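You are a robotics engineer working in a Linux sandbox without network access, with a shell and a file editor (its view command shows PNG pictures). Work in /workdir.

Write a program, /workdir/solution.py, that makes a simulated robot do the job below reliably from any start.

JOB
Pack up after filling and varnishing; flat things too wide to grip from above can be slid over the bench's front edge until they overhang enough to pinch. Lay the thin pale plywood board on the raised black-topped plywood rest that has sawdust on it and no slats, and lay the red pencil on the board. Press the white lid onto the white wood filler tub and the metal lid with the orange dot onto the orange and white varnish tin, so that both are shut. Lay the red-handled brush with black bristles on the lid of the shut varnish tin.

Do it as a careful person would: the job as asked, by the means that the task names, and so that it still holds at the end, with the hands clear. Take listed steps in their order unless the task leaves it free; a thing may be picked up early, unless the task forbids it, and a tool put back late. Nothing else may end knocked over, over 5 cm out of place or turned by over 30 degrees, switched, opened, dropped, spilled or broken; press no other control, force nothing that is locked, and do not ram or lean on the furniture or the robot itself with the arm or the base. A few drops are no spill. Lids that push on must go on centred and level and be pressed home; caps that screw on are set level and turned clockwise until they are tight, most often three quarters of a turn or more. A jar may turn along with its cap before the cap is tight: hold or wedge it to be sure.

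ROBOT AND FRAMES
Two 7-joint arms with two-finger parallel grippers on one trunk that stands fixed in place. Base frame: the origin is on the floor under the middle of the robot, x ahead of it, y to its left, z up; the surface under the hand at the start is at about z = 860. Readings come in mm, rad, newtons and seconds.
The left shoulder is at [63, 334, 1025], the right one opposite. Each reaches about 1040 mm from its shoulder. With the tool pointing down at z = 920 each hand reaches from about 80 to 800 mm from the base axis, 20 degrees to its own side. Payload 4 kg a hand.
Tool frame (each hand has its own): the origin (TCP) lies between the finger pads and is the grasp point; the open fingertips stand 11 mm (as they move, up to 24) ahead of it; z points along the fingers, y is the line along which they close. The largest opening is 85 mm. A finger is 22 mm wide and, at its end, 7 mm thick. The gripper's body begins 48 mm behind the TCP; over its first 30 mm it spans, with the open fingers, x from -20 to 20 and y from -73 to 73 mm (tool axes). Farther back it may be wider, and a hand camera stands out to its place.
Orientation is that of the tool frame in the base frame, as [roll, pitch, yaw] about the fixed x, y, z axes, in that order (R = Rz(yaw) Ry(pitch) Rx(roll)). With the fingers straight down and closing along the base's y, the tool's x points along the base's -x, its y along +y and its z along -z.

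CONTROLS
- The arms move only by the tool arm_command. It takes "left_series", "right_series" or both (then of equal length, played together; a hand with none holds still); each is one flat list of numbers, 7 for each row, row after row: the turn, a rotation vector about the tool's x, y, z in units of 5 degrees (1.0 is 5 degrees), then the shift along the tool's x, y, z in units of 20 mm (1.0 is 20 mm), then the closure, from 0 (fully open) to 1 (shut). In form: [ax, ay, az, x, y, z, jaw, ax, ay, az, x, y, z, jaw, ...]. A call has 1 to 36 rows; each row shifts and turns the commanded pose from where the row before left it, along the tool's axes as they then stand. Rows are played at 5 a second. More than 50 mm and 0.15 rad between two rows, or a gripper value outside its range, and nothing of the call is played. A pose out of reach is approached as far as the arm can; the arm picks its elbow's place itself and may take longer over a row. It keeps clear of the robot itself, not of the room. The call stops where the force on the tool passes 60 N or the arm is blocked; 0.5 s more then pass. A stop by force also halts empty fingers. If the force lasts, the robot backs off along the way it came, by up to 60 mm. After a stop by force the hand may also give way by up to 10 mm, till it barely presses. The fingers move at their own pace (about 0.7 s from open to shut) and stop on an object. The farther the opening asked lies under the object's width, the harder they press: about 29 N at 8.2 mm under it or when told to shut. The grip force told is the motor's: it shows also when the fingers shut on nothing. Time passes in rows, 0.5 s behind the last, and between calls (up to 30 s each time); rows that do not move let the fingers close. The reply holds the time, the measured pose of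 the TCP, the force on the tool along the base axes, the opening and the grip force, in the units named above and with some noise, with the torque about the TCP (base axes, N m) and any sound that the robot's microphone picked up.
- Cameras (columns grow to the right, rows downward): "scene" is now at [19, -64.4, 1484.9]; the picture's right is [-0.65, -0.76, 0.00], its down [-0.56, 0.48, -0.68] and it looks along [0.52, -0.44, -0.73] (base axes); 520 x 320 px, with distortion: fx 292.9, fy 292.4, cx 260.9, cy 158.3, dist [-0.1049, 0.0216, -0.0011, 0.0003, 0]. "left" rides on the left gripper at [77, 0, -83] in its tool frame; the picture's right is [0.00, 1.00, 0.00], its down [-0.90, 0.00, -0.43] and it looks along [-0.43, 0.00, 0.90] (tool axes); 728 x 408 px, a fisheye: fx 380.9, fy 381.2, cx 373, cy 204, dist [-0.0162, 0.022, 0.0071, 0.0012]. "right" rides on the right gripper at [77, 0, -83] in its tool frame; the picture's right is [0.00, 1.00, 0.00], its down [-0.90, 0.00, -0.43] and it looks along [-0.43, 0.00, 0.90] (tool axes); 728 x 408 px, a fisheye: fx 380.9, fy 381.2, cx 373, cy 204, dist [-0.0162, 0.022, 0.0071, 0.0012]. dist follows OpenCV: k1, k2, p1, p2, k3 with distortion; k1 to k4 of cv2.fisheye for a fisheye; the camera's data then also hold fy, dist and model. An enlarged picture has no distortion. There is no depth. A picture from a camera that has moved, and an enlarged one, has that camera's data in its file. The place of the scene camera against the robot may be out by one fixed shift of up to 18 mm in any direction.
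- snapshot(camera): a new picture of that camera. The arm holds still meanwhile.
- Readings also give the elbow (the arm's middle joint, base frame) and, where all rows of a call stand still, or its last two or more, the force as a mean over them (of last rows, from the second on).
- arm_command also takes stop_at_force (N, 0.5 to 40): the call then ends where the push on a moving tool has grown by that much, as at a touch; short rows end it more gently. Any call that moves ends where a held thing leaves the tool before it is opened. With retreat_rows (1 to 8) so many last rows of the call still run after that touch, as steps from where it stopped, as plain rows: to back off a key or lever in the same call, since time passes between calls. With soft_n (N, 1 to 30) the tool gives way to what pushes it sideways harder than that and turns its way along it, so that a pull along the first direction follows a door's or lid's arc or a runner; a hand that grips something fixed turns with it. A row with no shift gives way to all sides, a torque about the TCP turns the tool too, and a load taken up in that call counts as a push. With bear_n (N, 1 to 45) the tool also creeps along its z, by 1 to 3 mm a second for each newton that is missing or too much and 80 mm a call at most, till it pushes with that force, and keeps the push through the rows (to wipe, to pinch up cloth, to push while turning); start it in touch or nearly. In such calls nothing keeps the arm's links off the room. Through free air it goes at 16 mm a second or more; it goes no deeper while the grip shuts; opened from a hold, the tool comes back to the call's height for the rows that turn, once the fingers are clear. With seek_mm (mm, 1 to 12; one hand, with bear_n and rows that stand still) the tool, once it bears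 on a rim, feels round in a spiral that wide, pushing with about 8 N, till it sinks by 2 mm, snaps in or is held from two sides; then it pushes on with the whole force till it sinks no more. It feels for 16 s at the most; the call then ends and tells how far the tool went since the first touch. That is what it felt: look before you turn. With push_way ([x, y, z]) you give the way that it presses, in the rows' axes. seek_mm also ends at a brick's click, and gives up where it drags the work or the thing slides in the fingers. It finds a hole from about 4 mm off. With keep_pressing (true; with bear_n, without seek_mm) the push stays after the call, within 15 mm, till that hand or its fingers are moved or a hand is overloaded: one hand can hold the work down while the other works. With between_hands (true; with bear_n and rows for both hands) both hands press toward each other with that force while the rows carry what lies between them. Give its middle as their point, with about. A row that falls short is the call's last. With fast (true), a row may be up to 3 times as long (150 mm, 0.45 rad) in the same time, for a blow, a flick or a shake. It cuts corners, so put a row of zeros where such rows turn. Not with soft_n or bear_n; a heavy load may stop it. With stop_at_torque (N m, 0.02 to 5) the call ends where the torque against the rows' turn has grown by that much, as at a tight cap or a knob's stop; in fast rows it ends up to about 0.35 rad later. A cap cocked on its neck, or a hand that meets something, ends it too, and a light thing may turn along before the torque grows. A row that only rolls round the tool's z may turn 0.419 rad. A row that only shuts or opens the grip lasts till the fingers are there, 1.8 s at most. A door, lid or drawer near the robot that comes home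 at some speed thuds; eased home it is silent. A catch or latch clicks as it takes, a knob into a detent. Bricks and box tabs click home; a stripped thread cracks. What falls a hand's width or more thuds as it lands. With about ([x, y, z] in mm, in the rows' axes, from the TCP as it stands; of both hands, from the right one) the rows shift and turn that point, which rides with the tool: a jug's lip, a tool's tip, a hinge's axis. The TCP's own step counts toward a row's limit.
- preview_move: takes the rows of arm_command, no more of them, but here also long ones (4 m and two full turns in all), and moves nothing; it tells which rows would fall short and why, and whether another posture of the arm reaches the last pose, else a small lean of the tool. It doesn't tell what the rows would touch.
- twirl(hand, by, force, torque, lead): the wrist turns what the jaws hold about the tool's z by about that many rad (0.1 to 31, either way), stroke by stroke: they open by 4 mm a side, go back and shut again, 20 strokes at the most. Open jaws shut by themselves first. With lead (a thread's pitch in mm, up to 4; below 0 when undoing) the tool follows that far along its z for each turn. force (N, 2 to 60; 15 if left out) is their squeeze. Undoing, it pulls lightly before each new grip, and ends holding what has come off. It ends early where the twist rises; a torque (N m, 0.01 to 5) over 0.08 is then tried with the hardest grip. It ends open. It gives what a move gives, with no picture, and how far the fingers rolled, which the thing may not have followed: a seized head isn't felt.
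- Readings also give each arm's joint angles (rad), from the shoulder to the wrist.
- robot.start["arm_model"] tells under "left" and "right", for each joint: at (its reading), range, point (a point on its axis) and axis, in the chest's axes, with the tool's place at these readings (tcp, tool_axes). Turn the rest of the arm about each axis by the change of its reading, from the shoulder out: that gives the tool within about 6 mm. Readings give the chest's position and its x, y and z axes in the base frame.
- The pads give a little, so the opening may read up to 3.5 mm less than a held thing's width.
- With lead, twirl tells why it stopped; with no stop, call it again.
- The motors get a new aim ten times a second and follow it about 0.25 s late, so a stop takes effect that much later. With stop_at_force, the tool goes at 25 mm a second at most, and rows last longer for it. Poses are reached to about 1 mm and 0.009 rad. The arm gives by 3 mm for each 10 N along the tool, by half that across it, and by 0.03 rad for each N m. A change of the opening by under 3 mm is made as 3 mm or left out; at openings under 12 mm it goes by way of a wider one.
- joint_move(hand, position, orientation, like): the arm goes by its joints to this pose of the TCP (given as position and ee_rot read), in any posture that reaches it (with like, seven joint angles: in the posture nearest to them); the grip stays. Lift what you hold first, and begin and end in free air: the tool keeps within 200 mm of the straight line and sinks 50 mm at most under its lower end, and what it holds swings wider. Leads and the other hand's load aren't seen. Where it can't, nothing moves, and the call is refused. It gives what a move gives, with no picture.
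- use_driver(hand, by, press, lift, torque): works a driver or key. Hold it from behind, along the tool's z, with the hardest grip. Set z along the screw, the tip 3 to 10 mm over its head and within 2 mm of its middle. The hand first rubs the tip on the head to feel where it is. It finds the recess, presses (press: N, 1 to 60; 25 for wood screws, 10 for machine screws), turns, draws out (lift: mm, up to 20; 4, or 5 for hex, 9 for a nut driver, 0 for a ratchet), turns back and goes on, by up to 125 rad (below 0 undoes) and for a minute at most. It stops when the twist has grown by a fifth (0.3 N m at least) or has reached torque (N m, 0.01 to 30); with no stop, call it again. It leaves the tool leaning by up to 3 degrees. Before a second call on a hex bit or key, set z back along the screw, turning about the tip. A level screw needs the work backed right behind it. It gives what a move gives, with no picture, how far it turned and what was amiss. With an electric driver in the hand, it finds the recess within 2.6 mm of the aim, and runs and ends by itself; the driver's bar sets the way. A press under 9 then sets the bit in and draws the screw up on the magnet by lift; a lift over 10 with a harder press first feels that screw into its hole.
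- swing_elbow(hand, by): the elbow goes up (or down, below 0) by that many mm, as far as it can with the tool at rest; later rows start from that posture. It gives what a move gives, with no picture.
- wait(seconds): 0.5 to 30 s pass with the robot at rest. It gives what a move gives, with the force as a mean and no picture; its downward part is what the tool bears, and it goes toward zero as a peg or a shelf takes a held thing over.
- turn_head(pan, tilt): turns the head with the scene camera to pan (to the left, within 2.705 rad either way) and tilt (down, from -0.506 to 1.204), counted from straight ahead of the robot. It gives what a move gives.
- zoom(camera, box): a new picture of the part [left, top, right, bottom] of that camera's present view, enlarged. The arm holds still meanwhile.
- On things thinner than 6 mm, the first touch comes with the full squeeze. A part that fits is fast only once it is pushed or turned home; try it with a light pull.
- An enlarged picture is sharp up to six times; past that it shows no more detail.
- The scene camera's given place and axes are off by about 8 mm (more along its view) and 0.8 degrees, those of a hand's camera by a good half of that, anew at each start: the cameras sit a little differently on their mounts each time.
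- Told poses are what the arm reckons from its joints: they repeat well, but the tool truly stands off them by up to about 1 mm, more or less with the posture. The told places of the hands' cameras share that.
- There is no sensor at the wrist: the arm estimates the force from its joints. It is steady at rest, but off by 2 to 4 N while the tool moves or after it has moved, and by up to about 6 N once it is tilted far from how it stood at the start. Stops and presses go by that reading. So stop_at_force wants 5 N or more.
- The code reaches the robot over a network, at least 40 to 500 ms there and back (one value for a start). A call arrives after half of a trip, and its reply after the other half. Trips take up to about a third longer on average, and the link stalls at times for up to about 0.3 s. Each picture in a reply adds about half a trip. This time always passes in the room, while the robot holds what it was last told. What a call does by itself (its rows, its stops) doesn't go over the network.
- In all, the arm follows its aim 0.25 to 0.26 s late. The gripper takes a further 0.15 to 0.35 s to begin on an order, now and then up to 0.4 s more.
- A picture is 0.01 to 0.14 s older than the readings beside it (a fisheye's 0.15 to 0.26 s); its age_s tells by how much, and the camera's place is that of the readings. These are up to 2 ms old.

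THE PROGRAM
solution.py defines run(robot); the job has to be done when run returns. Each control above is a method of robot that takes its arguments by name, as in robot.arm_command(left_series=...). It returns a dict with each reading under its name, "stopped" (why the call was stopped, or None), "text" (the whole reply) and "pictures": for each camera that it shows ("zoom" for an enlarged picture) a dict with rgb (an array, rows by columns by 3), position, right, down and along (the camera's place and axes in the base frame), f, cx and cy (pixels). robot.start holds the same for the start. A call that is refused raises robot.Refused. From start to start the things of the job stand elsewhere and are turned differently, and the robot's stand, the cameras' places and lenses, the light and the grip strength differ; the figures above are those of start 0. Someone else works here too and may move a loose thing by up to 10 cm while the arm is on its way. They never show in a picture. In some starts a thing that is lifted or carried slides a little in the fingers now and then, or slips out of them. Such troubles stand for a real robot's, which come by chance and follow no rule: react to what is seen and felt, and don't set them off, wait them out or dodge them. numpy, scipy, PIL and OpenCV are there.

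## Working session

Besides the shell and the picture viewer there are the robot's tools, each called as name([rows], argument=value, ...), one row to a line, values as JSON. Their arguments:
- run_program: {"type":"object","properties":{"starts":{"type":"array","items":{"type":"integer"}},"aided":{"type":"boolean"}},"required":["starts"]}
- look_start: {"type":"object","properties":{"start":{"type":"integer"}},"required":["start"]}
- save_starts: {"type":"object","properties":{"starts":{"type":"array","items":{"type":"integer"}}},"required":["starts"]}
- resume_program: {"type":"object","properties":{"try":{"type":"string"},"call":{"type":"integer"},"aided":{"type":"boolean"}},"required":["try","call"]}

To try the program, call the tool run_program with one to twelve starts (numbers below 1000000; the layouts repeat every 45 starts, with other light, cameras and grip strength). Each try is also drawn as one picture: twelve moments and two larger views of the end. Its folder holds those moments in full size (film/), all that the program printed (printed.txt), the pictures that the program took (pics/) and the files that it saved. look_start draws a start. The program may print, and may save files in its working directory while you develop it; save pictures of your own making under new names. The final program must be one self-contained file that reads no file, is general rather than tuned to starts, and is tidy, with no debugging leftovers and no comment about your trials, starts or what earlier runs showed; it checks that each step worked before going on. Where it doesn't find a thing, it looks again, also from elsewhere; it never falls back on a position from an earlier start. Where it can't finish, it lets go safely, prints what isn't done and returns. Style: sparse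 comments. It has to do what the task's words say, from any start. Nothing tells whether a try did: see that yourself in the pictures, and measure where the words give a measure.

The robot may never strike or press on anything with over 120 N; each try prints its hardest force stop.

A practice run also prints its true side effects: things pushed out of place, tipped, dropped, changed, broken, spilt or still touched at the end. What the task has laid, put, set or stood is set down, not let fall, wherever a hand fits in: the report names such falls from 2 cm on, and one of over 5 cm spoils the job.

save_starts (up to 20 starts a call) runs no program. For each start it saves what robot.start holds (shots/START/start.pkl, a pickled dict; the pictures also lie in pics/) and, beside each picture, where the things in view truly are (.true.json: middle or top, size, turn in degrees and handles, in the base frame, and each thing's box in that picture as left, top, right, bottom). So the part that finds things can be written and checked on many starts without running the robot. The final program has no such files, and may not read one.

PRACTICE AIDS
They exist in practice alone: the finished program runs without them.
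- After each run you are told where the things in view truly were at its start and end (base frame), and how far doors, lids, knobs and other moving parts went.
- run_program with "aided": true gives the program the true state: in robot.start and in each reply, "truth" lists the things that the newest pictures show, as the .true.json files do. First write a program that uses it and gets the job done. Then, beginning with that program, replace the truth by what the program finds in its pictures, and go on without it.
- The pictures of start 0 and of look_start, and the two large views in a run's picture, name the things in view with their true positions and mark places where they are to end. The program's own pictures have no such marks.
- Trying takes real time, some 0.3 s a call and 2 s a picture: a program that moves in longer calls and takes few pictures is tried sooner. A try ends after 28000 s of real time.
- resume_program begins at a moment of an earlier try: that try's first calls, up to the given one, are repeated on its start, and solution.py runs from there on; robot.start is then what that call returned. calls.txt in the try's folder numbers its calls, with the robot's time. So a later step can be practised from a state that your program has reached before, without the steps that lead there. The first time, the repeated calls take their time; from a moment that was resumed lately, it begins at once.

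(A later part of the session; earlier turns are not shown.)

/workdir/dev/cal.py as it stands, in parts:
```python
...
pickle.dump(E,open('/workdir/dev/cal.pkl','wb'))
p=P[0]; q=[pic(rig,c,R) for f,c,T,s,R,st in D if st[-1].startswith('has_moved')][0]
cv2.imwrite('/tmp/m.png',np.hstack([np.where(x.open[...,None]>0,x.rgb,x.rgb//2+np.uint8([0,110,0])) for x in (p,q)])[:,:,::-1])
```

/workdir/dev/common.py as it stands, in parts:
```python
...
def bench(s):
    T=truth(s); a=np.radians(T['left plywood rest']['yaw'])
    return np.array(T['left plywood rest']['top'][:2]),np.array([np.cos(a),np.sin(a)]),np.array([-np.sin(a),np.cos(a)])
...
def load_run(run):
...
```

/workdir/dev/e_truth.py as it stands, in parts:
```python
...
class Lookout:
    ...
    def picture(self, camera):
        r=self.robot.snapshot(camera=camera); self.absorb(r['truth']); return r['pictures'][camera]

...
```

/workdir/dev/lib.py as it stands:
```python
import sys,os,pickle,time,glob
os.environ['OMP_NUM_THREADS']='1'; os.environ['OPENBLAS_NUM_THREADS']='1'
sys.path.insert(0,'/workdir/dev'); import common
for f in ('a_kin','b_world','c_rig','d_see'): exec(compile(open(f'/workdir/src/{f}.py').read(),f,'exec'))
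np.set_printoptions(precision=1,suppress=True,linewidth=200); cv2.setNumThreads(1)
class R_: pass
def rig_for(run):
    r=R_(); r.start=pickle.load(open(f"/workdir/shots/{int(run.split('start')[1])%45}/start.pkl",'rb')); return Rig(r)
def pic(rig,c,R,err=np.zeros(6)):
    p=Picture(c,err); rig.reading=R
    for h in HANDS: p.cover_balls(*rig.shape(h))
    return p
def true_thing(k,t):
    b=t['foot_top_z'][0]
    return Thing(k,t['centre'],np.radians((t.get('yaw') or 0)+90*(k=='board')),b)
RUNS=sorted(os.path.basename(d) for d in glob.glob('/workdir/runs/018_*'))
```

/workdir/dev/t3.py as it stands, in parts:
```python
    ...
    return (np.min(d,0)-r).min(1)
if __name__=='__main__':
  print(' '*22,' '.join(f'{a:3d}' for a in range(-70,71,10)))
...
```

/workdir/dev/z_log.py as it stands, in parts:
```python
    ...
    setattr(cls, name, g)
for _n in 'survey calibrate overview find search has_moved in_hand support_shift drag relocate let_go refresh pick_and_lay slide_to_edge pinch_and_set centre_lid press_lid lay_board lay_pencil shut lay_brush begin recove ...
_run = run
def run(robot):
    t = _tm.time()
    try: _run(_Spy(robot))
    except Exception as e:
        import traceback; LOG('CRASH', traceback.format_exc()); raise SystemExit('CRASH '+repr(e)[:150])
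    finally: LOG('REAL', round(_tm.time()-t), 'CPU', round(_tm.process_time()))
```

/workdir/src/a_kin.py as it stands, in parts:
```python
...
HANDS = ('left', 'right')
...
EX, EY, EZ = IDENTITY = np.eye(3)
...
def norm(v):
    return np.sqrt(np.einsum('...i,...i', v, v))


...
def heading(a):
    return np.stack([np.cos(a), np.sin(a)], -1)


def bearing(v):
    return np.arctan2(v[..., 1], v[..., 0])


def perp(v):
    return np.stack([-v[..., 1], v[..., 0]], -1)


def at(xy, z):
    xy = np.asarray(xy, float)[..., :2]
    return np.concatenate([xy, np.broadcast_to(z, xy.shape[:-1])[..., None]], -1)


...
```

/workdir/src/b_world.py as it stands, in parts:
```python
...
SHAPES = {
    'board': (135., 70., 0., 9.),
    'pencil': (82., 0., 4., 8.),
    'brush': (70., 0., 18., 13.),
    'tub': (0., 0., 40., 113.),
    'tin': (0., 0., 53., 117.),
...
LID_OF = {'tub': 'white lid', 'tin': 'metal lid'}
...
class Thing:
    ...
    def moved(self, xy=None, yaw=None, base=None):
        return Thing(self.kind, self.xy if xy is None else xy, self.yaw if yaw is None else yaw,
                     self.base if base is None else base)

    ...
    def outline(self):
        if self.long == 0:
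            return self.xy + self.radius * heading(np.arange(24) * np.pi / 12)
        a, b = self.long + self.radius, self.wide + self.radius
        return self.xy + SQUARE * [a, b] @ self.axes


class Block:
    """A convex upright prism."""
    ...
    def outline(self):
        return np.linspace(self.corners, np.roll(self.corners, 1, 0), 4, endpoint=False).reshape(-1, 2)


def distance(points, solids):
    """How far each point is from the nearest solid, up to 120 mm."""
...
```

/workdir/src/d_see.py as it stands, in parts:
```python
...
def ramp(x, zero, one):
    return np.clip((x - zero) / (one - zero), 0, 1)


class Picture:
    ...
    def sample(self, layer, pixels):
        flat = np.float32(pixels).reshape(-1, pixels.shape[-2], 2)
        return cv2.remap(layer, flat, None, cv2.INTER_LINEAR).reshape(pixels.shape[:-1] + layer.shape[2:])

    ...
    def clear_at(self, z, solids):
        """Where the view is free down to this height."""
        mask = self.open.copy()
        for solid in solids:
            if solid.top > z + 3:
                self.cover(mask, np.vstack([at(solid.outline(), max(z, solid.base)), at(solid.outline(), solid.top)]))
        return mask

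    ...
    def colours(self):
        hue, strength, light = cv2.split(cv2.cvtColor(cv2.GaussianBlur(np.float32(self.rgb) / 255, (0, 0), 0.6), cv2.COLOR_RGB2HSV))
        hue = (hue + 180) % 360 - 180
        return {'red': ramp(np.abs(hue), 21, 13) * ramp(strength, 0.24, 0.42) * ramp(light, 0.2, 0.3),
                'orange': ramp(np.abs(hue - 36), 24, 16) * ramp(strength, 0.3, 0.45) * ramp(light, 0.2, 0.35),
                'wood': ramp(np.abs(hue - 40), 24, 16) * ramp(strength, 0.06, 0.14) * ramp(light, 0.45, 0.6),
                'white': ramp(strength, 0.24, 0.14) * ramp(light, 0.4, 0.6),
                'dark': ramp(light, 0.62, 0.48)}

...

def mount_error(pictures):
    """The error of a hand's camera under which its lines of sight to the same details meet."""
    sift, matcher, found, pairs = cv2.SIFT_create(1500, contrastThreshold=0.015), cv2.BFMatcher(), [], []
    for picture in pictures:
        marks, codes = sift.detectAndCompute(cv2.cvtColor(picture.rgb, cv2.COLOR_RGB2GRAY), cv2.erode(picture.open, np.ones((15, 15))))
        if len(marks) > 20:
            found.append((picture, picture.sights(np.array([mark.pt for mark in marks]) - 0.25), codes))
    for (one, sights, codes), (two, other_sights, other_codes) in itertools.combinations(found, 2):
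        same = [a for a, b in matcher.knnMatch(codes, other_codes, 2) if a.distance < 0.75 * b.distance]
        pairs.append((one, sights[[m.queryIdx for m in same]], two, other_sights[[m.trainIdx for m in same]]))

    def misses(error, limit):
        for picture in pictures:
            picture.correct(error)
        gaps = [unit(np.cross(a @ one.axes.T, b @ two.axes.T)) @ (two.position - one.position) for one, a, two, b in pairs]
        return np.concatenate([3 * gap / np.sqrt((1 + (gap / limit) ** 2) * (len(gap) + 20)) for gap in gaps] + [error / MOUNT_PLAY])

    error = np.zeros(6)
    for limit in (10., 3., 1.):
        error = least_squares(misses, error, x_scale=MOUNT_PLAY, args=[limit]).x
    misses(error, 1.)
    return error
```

View /tmp/m.png

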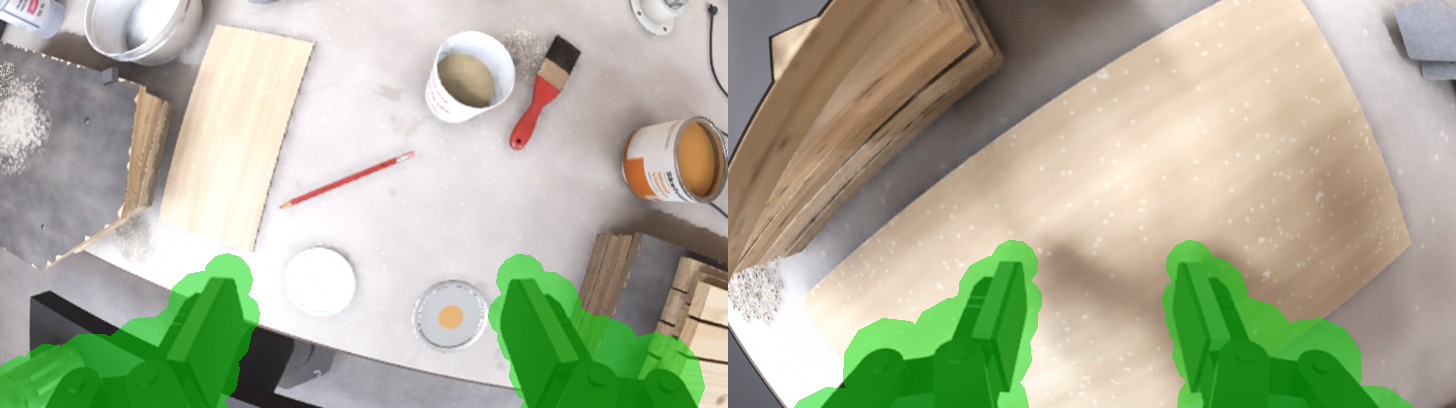

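```bash
cd /workdir && python - <<'E'
p='/workdir/src/d_see.py'; s=open(p).read()
s=s.replace("""                'white': ramp(""","""                'olive': ramp(np.abs(hue - 45), 28, 18) * ramp(strength, 0.12, 0.2) * ramp(strength, 0.65, 0.5),
                'white': ramp(""")
s=s.replace('''def mount_error(''','''def ring(radius, far, near, count=32):
    """Edge points: x, y, the outward bearing, and the height at which the edge shows on the far and on the near side."""
    return [(*radius * heading(a), a, far, near) for a in (np.arange(count) + 0.5) * 2 * np.pi / count]


def mirrored(side, far, near, spacing):
    """Edge points of a shape that is the same on both sides of its axis."""
    side, points = np.array(side, float), []
    for a, b in zip(side, side[1:]):
        for x, y in np.linspace(a, b, 2 * max(1, round(norm(b - a) / spacing)) + 1)[1::2]:
            points += [(x, y * s, bearing(perp(b - a)) * s, far, near) for s in (1, -1)]
    return points


def spots(xs, ys, z):
    return [(x, y, z) for x in xs for y in ys]


def rounds(radii, z):
    return [(x, y, z) for radius in radii for x, y, *_ in ring(radius, z, z, 8)]


UNSEEN = -1.
EDGES = {
    'board': mirrored([(-135, 0), (-135, 70), (135, 70), (135, 0)], 9, 0, 16),
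    'pencil': mirrored([(-70, 3.8), (70, 3.8)], 4, 4, 12),
    'brush': mirrored([(-88, 0), (-84, 9), (-62, 12), (-32, 9), (-18, 10.5), (2, 17.5), (14, 19.5), (88, 20), (88, 0)], 10, 4, 10),
    'tub': ring(39.3, 113, 113) + ring(32.5, UNSEEN, 0, 20),
    'tin': ring(52.5, 117, 117) + ring(47, 117, 117, 16) + ring(52, UNSEEN, 0, 20),
    'white lid': ring(42.7, 9, 0, 40),
    'metal lid': ring(49.5, 3, 1) + ring(42.5, 3, 3, 12) + ring(16, 3, 3, 16),
}
# The radius of a pot's wall at its foot and at its rim.
WALLS = {'tub': (34., 39.7), 'tin': (53., 53.)}
# A colour, whether it has to show, how much that counts, and where.
PATCHES = {
    'board': [('wood', True, 1., spots((-115, -60, 0, 60, 115), (-52, 0, 52), 9))],
    'pencil': [('red', True, 1., spots(np.linspace(-65, 65, 21), [0], 4)), ('red', False, 1., spots((-50, -25, 0, 25, 50), (-11, 11), 4))],
    'brush': [('red', True, 1., spots((-70, -55, -40, -25, -10, 7), (-5, 5), 10)), ('dark', True, 0.9, spots((51, 65, 80), (-12, 0, 12), 10))],
    'tub': [('white', True, 0.6, rounds([37], 113)), ('olive', True, 0.6, rounds([10], 75))],
    'tin': [('orange', True, 0.7, rounds([28], 95))],
    'white lid': [('white', True, 1., rounds([8], 9)), ('white', True, 0.8, rounds([22, 33], 9))],
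    'metal lid': [('orange', True, 0.3, rounds([8], 3)), ('orange', False, 0.5, rounds([28], 3))],
}


def match(picture, mask, thing, poses, scale, sharp=False):
    """For each pose (x, y, yaw): how well the picture shows the thing there, and what share of its edges is in view."""
    edges, xy = np.array(EDGES[thing.kind]), poses[:, None, :2]
    to_camera, above = picture.position[:2] - xy, picture.position[2] - thing.base
    yaw = poses[:, 2:] if thing.long else bearing(to_camera)
    axes = heading(yaw + [0, np.pi / 2])

    def placed(local):
        return at(xy + local[:, :2] @ axes, thing.base + local[:, 2])

    points, outward = placed(edges), heading(yaw + edges[:, 2])
    heights = np.where(((picture.position - points)[..., :2] * outward).sum(2) > 0.08 * above, edges[:, 4], edges[:, 3])
    points, along, shown = at(points, thing.base + heights), at(perp(outward), 0.), heights != UNSEEN
    if thing.kind in WALLS:
        side = np.arccos(min(1, thing.radius / norm(to_camera).mean()))
        wall = placed(np.array([(*np.interp(t, [0, 1], WALLS[thing.kind]) * heading(s), t * thing.height)
                                for t in np.linspace(0.1, 0.85, 7) for s in (side, -side)]))
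        points, along = np.hstack([points, wall]), np.hstack([along, 0 * wall + EZ])
        shown = np.hstack([shown, np.repeat(norm(to_camera) > thing.radius + 0.15 * above, 14, 1)])
    pixels = picture.pixels(points)
    found, clear = picture.sample(picture.edges[scale], pixels), picture.sample(mask, pixels) * shown
    fit = -(found[..., :2] * heading(2 * bearing(picture.pixels(points + along) - pixels))).sum(2)
    score = (np.maximum(fit, 0) ** 2 * found[..., 2] ** sharp * clear).sum(1) / (clear.sum(1) + 3)
    for colour, wanted, weight, where in PATCHES[thing.kind]:
        pixels = picture.pixels(placed(np.array(where)))
        seen = picture.sample(mask, pixels) * (norm(to_camera) * (thing.height - where[0][2]) < 25 * (above - thing.height))
        wrong = np.abs(picture.sample(picture.colours[colour], pixels) - wanted)
        score *= 1 - weight * (wrong * seen).sum(1) / (seen.sum(1) + 0.1)
    return score, clear.sum(1) / shown.sum(1)


def pose_grid(places, yaws):
    return np.column_stack([np.repeat(places, len(yaws), 0), np.tile(yaws, len(places))])


def locate(picture, mask, guess, reach, swing=np.pi, allowed=None):
    """The best place for a thing within reach of a guess, at the guess's height, with its score and its share in view."""
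    def best_of(poses, step):
        scale = int(np.clip(np.log2(step * picture.focal[0] / norm(guess.middle - picture.position)), 0, 2))
        chunks = [match(picture, mask, guess, poses[k:k + 4000], scale, step < 3) for k in range(0, len(poses), 4000)]
        score, share = np.hstack(chunks)
        return score * ramp(share, 0.15, 0.45)

    size = guess.long + guess.radius
    step = 6. if guess.wide else 4.
    places = np.stack(np.meshgrid(*[step * np.arange(-(reach // step), reach // step + 1)] * 2), -1).reshape(-1, 2)
    places = guess.xy + places[norm(places) <= reach]
    if allowed:
        places = places[allowed(places)]
    if guess.long and len(places) > 100:
        pixels = picture.pixels(at(places, guess.middle[2]))[:, None]
        tinted = picture.sample(picture.colours[PATCHES[guess.kind][0][0]], pixels)[:, 0] > 0.4
        places = places[tinted | (norm(places - guess.xy) < 12)]
    if len(places) == 0:
        return 0., 0., guess
    swing = min(swing, np.pi if guess.kind == 'brush' else np.pi / 2) * (guess.long > 0)
    poses = pose_grid(places, guess.yaw + np.linspace(-swing, swing, 2 * int(swing * size / step / 1.5) + 1))
    scores, results = best_of(poses, step), []
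    for _ in range(3 if reach > 20 else 1):
        pose = poses[scores.argmax()]
        scores[norm(poses[:, :2] - pose[:2]) < 10] = 0
        for fine in step / 2 ** np.arange(1, 5):
            near = np.arange(-2, 3) * fine
            tried = pose + pose_grid(np.array(spots(near, near, 0))[:, :2], near / size if guess.long else [0])
            pose = tried[best_of(tried, fine).argmax()]
        scale = int(picture.focal[0] > 1.3 * norm(guess.middle - picture.position))
        score, share = np.ravel(match(picture, mask, guess, pose[None], scale))
        results.append((score * ramp(share, 0.15, 0.45), share, guess.moved(pose[:2], pose[2])))
    return max(results, key=lambda result: result[0])


def mount_error(''')
open(p,'w').write(s)
E
cd dev; cat > ev.py <<'E'
# accuracy and scores of locate on saved pictures
from lib import *
from multiprocessing import Pool
E=pickle.load(open('cal.pkl','rb'))
def fixtures(n):
    o,u,v=common.bench(n); B=lambda P,top:Block(o+np.array(P,float)@np.array([u,v]),top)
    return [B([(-195,-135),(90,-135),(210,-35),(210,30),(190,115),(-130,125),(-195,55)],970),B([(745,-60),(810,-135),(1200,-135),(1200,125),(755,125)],970),B([(825,-105),(1300,-105),(1300,125),(825,125)],1035)],o,u,v
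def one(run):
    rig=rig_for(run); F,o,u,v=fixtures(int(run.split('start')[1])%45); out=[]
    for f,c,T,seen,R,st in common.load_run(run):
        h=f[4:]
        if h not in HANDS: continue
        th={k:true_thing(k,T[k]) for k in SHAPES}; w=st[-1].replace('<','').split(); ctx=w[0]
        kinds=list(SHAPES) if ctx=='survey' else [k for k in SHAPES if k in st[-1]]
        if ctx in('has_moved','support_shift'): ctx=ctx[:3]+'/'+st[-2].split()[0][:6]
        p=pic(rig,c,R,E[run,h])
        for k in kinds:
            t=th[k]
            if (T[k]['tilt'] and k!='pencil') or t.base<850: continue
            lidded=k in LID_OF and th[LID_OF[k]].base>900
            if lidded and ctx=='find': continue
            mask=p.clear_at(t.top,F+[x for q,x in th.items() if q!=k and x.base>850]); t0=time.process_time()
            s,sh,g=locate(p,mask,t.moved(t.xy+[1.3,-1.7]),14,0.1); fs=0; t1=time.process_time()
            if ctx in('survey','find') and WIDE:
                ok=lambda xy:(norm(xy-t.xy)>(25 if not t.long else 75))&((xy-o)@v<390)&((xy-o)@v>-140)&((xy-o)@u>-190)&((xy-o)@u<950)&(distance(at(xy,t.top),F)>0)
                fs,_,fg=locate(p,mask,t,400,np.pi,ok)
                if norm(fg.xy-t.xy)<6: fs=0
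            d=g.xy-t.xy
            out.append((ctx,k+('^' if t.base>900 else ''),s,sh,abs(d@t.across) if k=='pencil' else norm(d),np.degrees(abs(g.yaw-t.yaw)),fs,run[4:]+'/'+f,time.process_time()-t1))
    return out
WIDE='w' in sys.argv
if __name__=='__main__':
    A=sum(Pool(2).map(one,RUNS),[]); pickle.dump(A,open('ev.pkl','wb'))
    for key in sorted({a[:2] for a in A}):
        B=[a for a in A if a[:2]==key]; C=[a for a in B if a[3]>(.7 if key[0]=='survey' else .3)]
        if not C: print(key,len(B),'never in view'); continue
        X=np.array([a[2:7]+(a[8],) for a in C])
        print(f"{key[0]:11}{key[1]:11} n{len(C)}/{len(B)} share {X[:,1].min():.2f} score {X[:,0].min():.2f} {np.percentile(X[:,0],10):.2f} {np.median(X[:,0]):.2f} err {np.median(X[:,2]):.1f} {np.percentile(X[:,2],90):.1f} {X[:,2].max():.1f} yaw {X[:,3].max():.1f} false {np.median(X[:,4]):.2f} {X[:,4].max():.2f} t{X[:,5].mean():.1f} {C[X[:,0].argmin()][7]}")
E
time python ev.py
```

```text
find       board       n21/21 share 0.80 score 0.23 0.28 0.43 err 2.1 4.5 7.0 yaw 1.0 false 0.00 0.00 t0.0 start5/088_left
find       board^      n17/17 share 0.96 score 0.13 0.19 0.50 err 1.3 3.1 4.7 yaw 0.6 false 0.00 0.00 t0.0 start0/096_right
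find       brush       n8/8 share 1.00 score 0.65 0.68 0.73 err 2.0 3.1 3.6 yaw 1.5 false 0.00 0.00 t0.0 start17/332_right
find       metal lid   n22/22 share 1.00 score 0.60 0.60 0.74 err 1.0 2.1 2.3 yaw 0.0 false 0.00 0.00 t0.0 start37/374_right
find       metal lid^  n18/18 share 1.00 score 0.71 0.73 0.75 err 0.8 1.2 3.4 yaw 0.0 false 0.00 0.00 t0.0 start11/364_right
find       pencil      n13/13 share 1.00 score 0.84 0.85 0.86 err 0.4 0.9 1.2 yaw 0.5 false 0.00 0.00 t0.0 start0/113_right
find       pencil^     n8/8 share 1.00 score 0.78 0.82 0.85 err 0.3 0.7 1.2 yaw 0.5 false 0.00 0.00 t0.0 start8/141_left
find       tin         n7/7 share 1.00 score 0.68 0.71 0.77 err 1.3 2.7 3.2 yaw 0.0 false 0.00 0.00 t0.0 start17/254_right
find       tub         n14/14 share 1.00 score 0.58 0.62 0.65 err 1.0 1.3 1.8 yaw 0.0 false 0.00 0.00 t0.0 start37/207_left
find       white lid   n24/24 share 1.00 score 0.72 0.86 0.88 err 0.9 1.3 1.5 yaw 0.0 false 0.00 0.00 t0.0 start22/233_left
find       white lid^  n7/7 share 1.00 score 0.32 0.52 0.81 err 1.2 1.4 1.6 yaw 0.0 false 0.00 0.00 t0.0 start17/246_left
has/centre metal lid^  n13/14 share 0.63 score 0.60 0.62 0.71 err 2.1 4.1 4.7 yaw 0.0 false 0.00 0.00 t0.0 start16/259_left
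has/drag   board       n22/22 share 0.48 score 0.35 0.50 0.60 err 2.5 8.3 11.9 yaw 0.6 false 0.00 0.00 t0.0 start0/055_right
has/drag   board^      n17/17 share 0.34 score 0.34 0.37 0.50 err 3.1 9.6 15.3 yaw 1.4 false 0.00 0.00 t0.0 start22/156_left
has/drag   brush       n2/2 share 0.71 score 0.55 0.57 0.64 err 3.5 4.4 4.6 yaw 1.5 false 0.00 0.00 t0.0 start17/324_right
has/drag   metal lid   n20/20 share 0.47 score 0.45 0.49 0.60 err 2.4 6.6 6.8 yaw 0.0 false 0.00 0.00 t0.0 start0/283_left
has/drag   white lid   n32/32 share 0.47 score 0.21 0.61 0.68 err 2.3 3.3 3.7 yaw 0.0 false 0.00 0.00 t0.0 start0/165_right
has/pick_a brush       n10/10 share 0.58 score 0.50 0.56 0.61 err 2.7 2.9 3.2 yaw 3.4 false 0.00 0.00 t0.0 start17/342_right
has/pick_a pencil      n26/26 share 0.67 score 0.51 0.58 0.83 err 0.6 1.3 2.1 yaw 0.8 false 0.00 0.00 t0.0 start0/123_right
has/press_ metal lid   n1/1 share 1.00 score 0.53 0.53 0.53 err 2.1 2.1 2.1 yaw 0.0 false 0.00 0.00 t0.0 start37/344_left
has/press_ metal lid^  n6/6 share 0.33 score 0.37 0.38 0.49 err 2.5 3.3 3.3 yaw 0.0 false 0.00 0.00 t0.0 start8/280_right
has/press_ white lid^  n7/7 share 0.38 score 0.12 0.13 0.23 err 7.9 12.8 17.2 yaw 0.0 false 0.00 0.00 t0.0 start17/238_left
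sup/pick_a board^      n8/8 share 0.38 score 0.10 0.23 0.57 err 9.2 14.1 14.5 yaw 3.3 false 0.00 0.00 t0.0 start17/164_left
sup/pick_a metal lid^  n1/4 share 0.45 score 0.69 0.69 0.69 err 4.2 4.2 4.2 yaw 0.0 false 0.00 0.00 t0.0 start8/316_right
sup/pinch_ tin         n7/7 share 0.83 score 0.58 0.61 0.66 err 1.3 7.3 11.0 yaw 0.0 false 0.00 0.00 t0.0 start37/322_left
sup/pinch_ tub         n8/8 share 0.89 score 0.58 0.58 0.62 err 1.1 2.5 2.6 yaw 0.0 false 0.00 0.00 t0.0 start11/226_right
survey     board       n34/88 share 0.72 score 0.12 0.31 0.59 err 3.5 10.5 19.5 yaw 1.1 false 0.00 0.00 t0.0 start19/035_right
survey     brush       n36/88 share 0.71 score 0.30 0.63 0.73 err 2.5 5.6 16.6 yaw 3.7 false 0.00 0.00 t0.0 start11/017_left
survey     metal lid   n63/88 share 0.73 score 0.18 0.36 0.62 err 1.3 5.1 13.5 yaw 0.0 false 0.00 0.00 t0.0 start37/044_right
survey     pencil      n50/88 share 0.79 score 0.01 0.78 0.84 err 1.1 3.9 5.5 yaw 0.7 false 0.00 0.00 t0.0 start16/035_right
survey     tin         n18/88 share 0.71 score 0.58 0.69 0.74 err 1.8 3.5 11.0 yaw 0.0 false 0.00 0.00 t0.0 start0/038_right
survey     tub         n32/88 share 0.70 score 0.47 0.49 0.61 err 1.8 4.7 19.3 yaw 0.0 false 0.00 0.00 t0.0 start16/035_right
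survey     white lid   n54/88 share 0.75 score 0.24 0.32 0.73 err 2.5 7.1 10.1 yaw 0.0 false 0.00 0.00 t0.0 start19/035_right
real	0m35.203s
user	0m56.606s
sys	0m7.272s
```

```bash
cd /workdir/dev && cat > view.py <<'E'
# view.py run/pic:kind ...  -> /tmp/m.png with true outline (green) and found (red)
from ev import *
tiles=[]
for a in sys.argv[1:]:
    rf,k=a.split(':'); k=k.replace('_',' '); run,name=rf.split('/'); run=run if run[0]=='0' else '018_'+run
    rig=rig_for(run); F=fixtures(int(run.split('start')[1])%45)[0]
    f,c,T,seen,R,st=[d for d in common.load_run(run) if d[0].startswith(name)][0]
    th={q:true_thing(q,T[q]) for q in SHAPES}; t=th[k]; p=pic(rig,c,R,E.get((run,f[4:]),np.zeros(6)))
    mask=p.clear_at(t.top,F+[x for q,x in th.items() if q!=k and x.base>850]); s,sh,g=locate(p,mask,t,14,.1)
    im=np.where(mask[...,None]>0,p.rgb,p.rgb//2+np.uint8([0,60,0])).copy()
    for x,col in ((t,(0,200,0)),(g,(255,0,0))):
        for q in p.pixels(at(x.outline(),x.top)): cv2.circle(im,tuple(np.int32(q)),2,col,-1)
    cv2.putText(im,f'{a} {s:.2f} z{t.base:.0f}',(3,20),0,.7,(0,0,255),2); tiles.append(cv2.resize(im,(510,286),interpolation=cv2.INTER_AREA))
tiles+=[0*tiles[0]]*(-len(tiles)%3)
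cv2.imwrite('/tmp/m.png',np.vstack([np.hstack(tiles[i:i+3]) for i in range(0,len(tiles),3)])[:,:,::-1])
E
python view.py start5/088:board start0/096:board start17/246:white_lid start17/238:white_lid start0/165:white_lid start17/164:board start19/035:board start37/044:metal_lid start16/035:pencil
```

```text
(no output)
```

View /tmp/m.png

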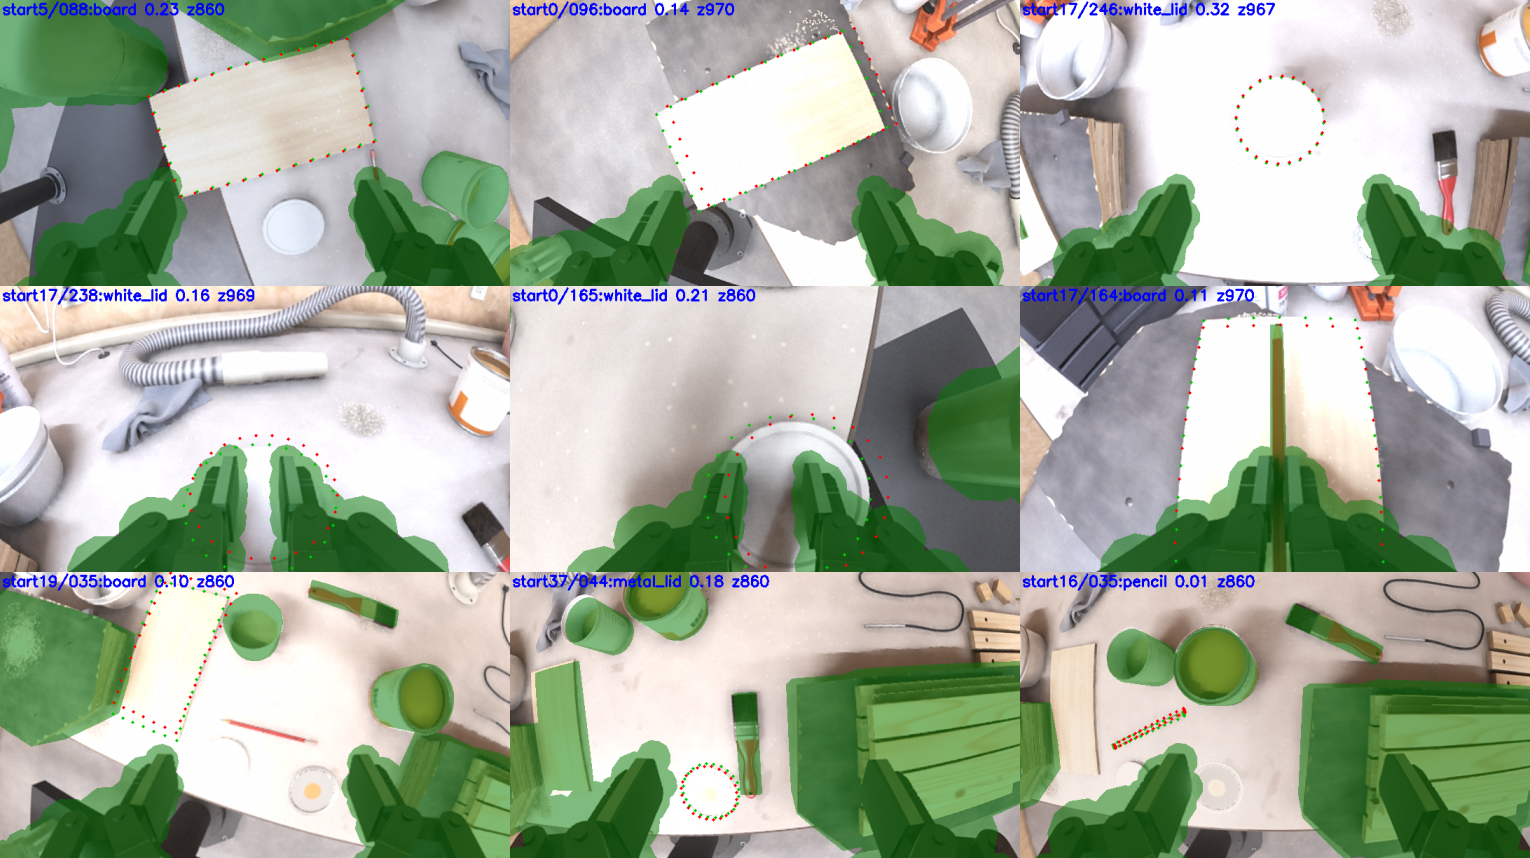

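```bash
cd /workdir/dev && python - <<'E'
from lib import *
for run,h in (('018_start17','left'),('018_start0','right'),('018_start11','right')):
    print(run, ' '.join(f"{f[:3]}{st[-1][0]}:{np.median(c['rgb']):.0f}/{((c['rgb']/255.)**2.2).mean()*100:.0f}/{(c['rgb'].min(2)>=250).mean()*100:.0f}%" for f,c,T,s,R,st in common.load_run(run) if f[4:]==h))
E
```

```text
018_start17 011s:199/56/13% 014s:193/54/18% 018s:185/56/23% 022s:191/53/14% 025s:185/50/13% 097h:170/50/12% 099h:159/44/4% 105f:185/52/13% 109f:209/55/0% 115h:210/61/19% 119h:196/53/1% 129f:216/59/2% 136h:201/56/5% 140h:193/51/0% 150f:224/63/10% 156h:221/65/33% 160h:194/52/1% 164s:170/51/23% 173f:180/51/11% 177f:241/70/39% 180f:226/65/36% 185h:225/65/21% 187h:234/68/36% 193f:193/57/25% 198h:221/63/33% 200h:215/62/28% 206f:197/58/30% 217s:215/60/3% 226h:213/61/10% 229h:228/69/21% 238h:224/65/17% 246f:236/68/40%
018_start0 027s:192/52/7% 030s:176/43/1% 034s:172/46/3% 038s:169/39/1% 043s:184/44/2% 047f:193/55/9% 053h:183/52/13% 055h:187/52/13% 061f:201/55/11% 083f:180/45/2% 088h:158/42/6% 090h:151/37/2% 096f:199/55/15% 101h:186/53/16% 103h:162/43/6% 109f:167/42/0% 113f:210/59/12% 119h:237/69/37% 123h:215/62/22% 127s:154/41/5% 135f:159/38/0% 139f:189/52/7% 142f:198/56/14% 150h:202/52/3% 152h:214/57/8% 158f:180/45/4% 163h:175/41/0% 165h:185/46/0% 171f:185/47/5% 222f:214/62/21% 225f:171/39/0% 229f:200/54/4% 235h:160/41/3% 237h:150/38/3% 243f:169/42/1% 248h:165/40/3% 250h:156/37/3% 256f:182/48/9% 323s:123/26/1% 336h:211/56/13% 339h:184/46/2% 347h:133/31/1% 354f:175/41/0% 358f:185/46/1% 361f:180/43/0% 365f:184/46/0% 368f:174/40/0% 372f:170/38/0% 375f:169/38/0% 379f:175/41/0% 382f:176/41/0% 386f:169/38/0% 389f:183/45/0% 393f:161/34/0% 396f:169/38/0%
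018_start11 042s:196/55/11% 045s:155/34/0% 049s:153/38/0% 057s:153/33/0% 061s:176/41/1% 064f:156/33/0% 070h:146/33/0% 072h:138/29/0% 080f:171/42/0% 120f:159/38/0% 226s:166/38/0% 236h:177/44/3% 239h:166/38/0% 249h:191/49/1% 256f:178/43/0% 259f:157/31/0% 263f:145/35/0% 268h:165/38/0% 270h:181/45/0% 276f:139/33/0% 291s:136/27/0% 304h:163/36/0% 307h:156/32/0% 315h:152/33/0% 322f:165/40/1% 326f:169/41/2% 329f:163/38/0% 333f:155/34/0% 336f:154/34/0% 340f:162/38/0% 343f:164/39/0% 347f:175/44/2% 350f:167/41/1% 354f:165/39/1% 357f:149/32/0% 361f:158/36/0% 364f:158/36/0%
```

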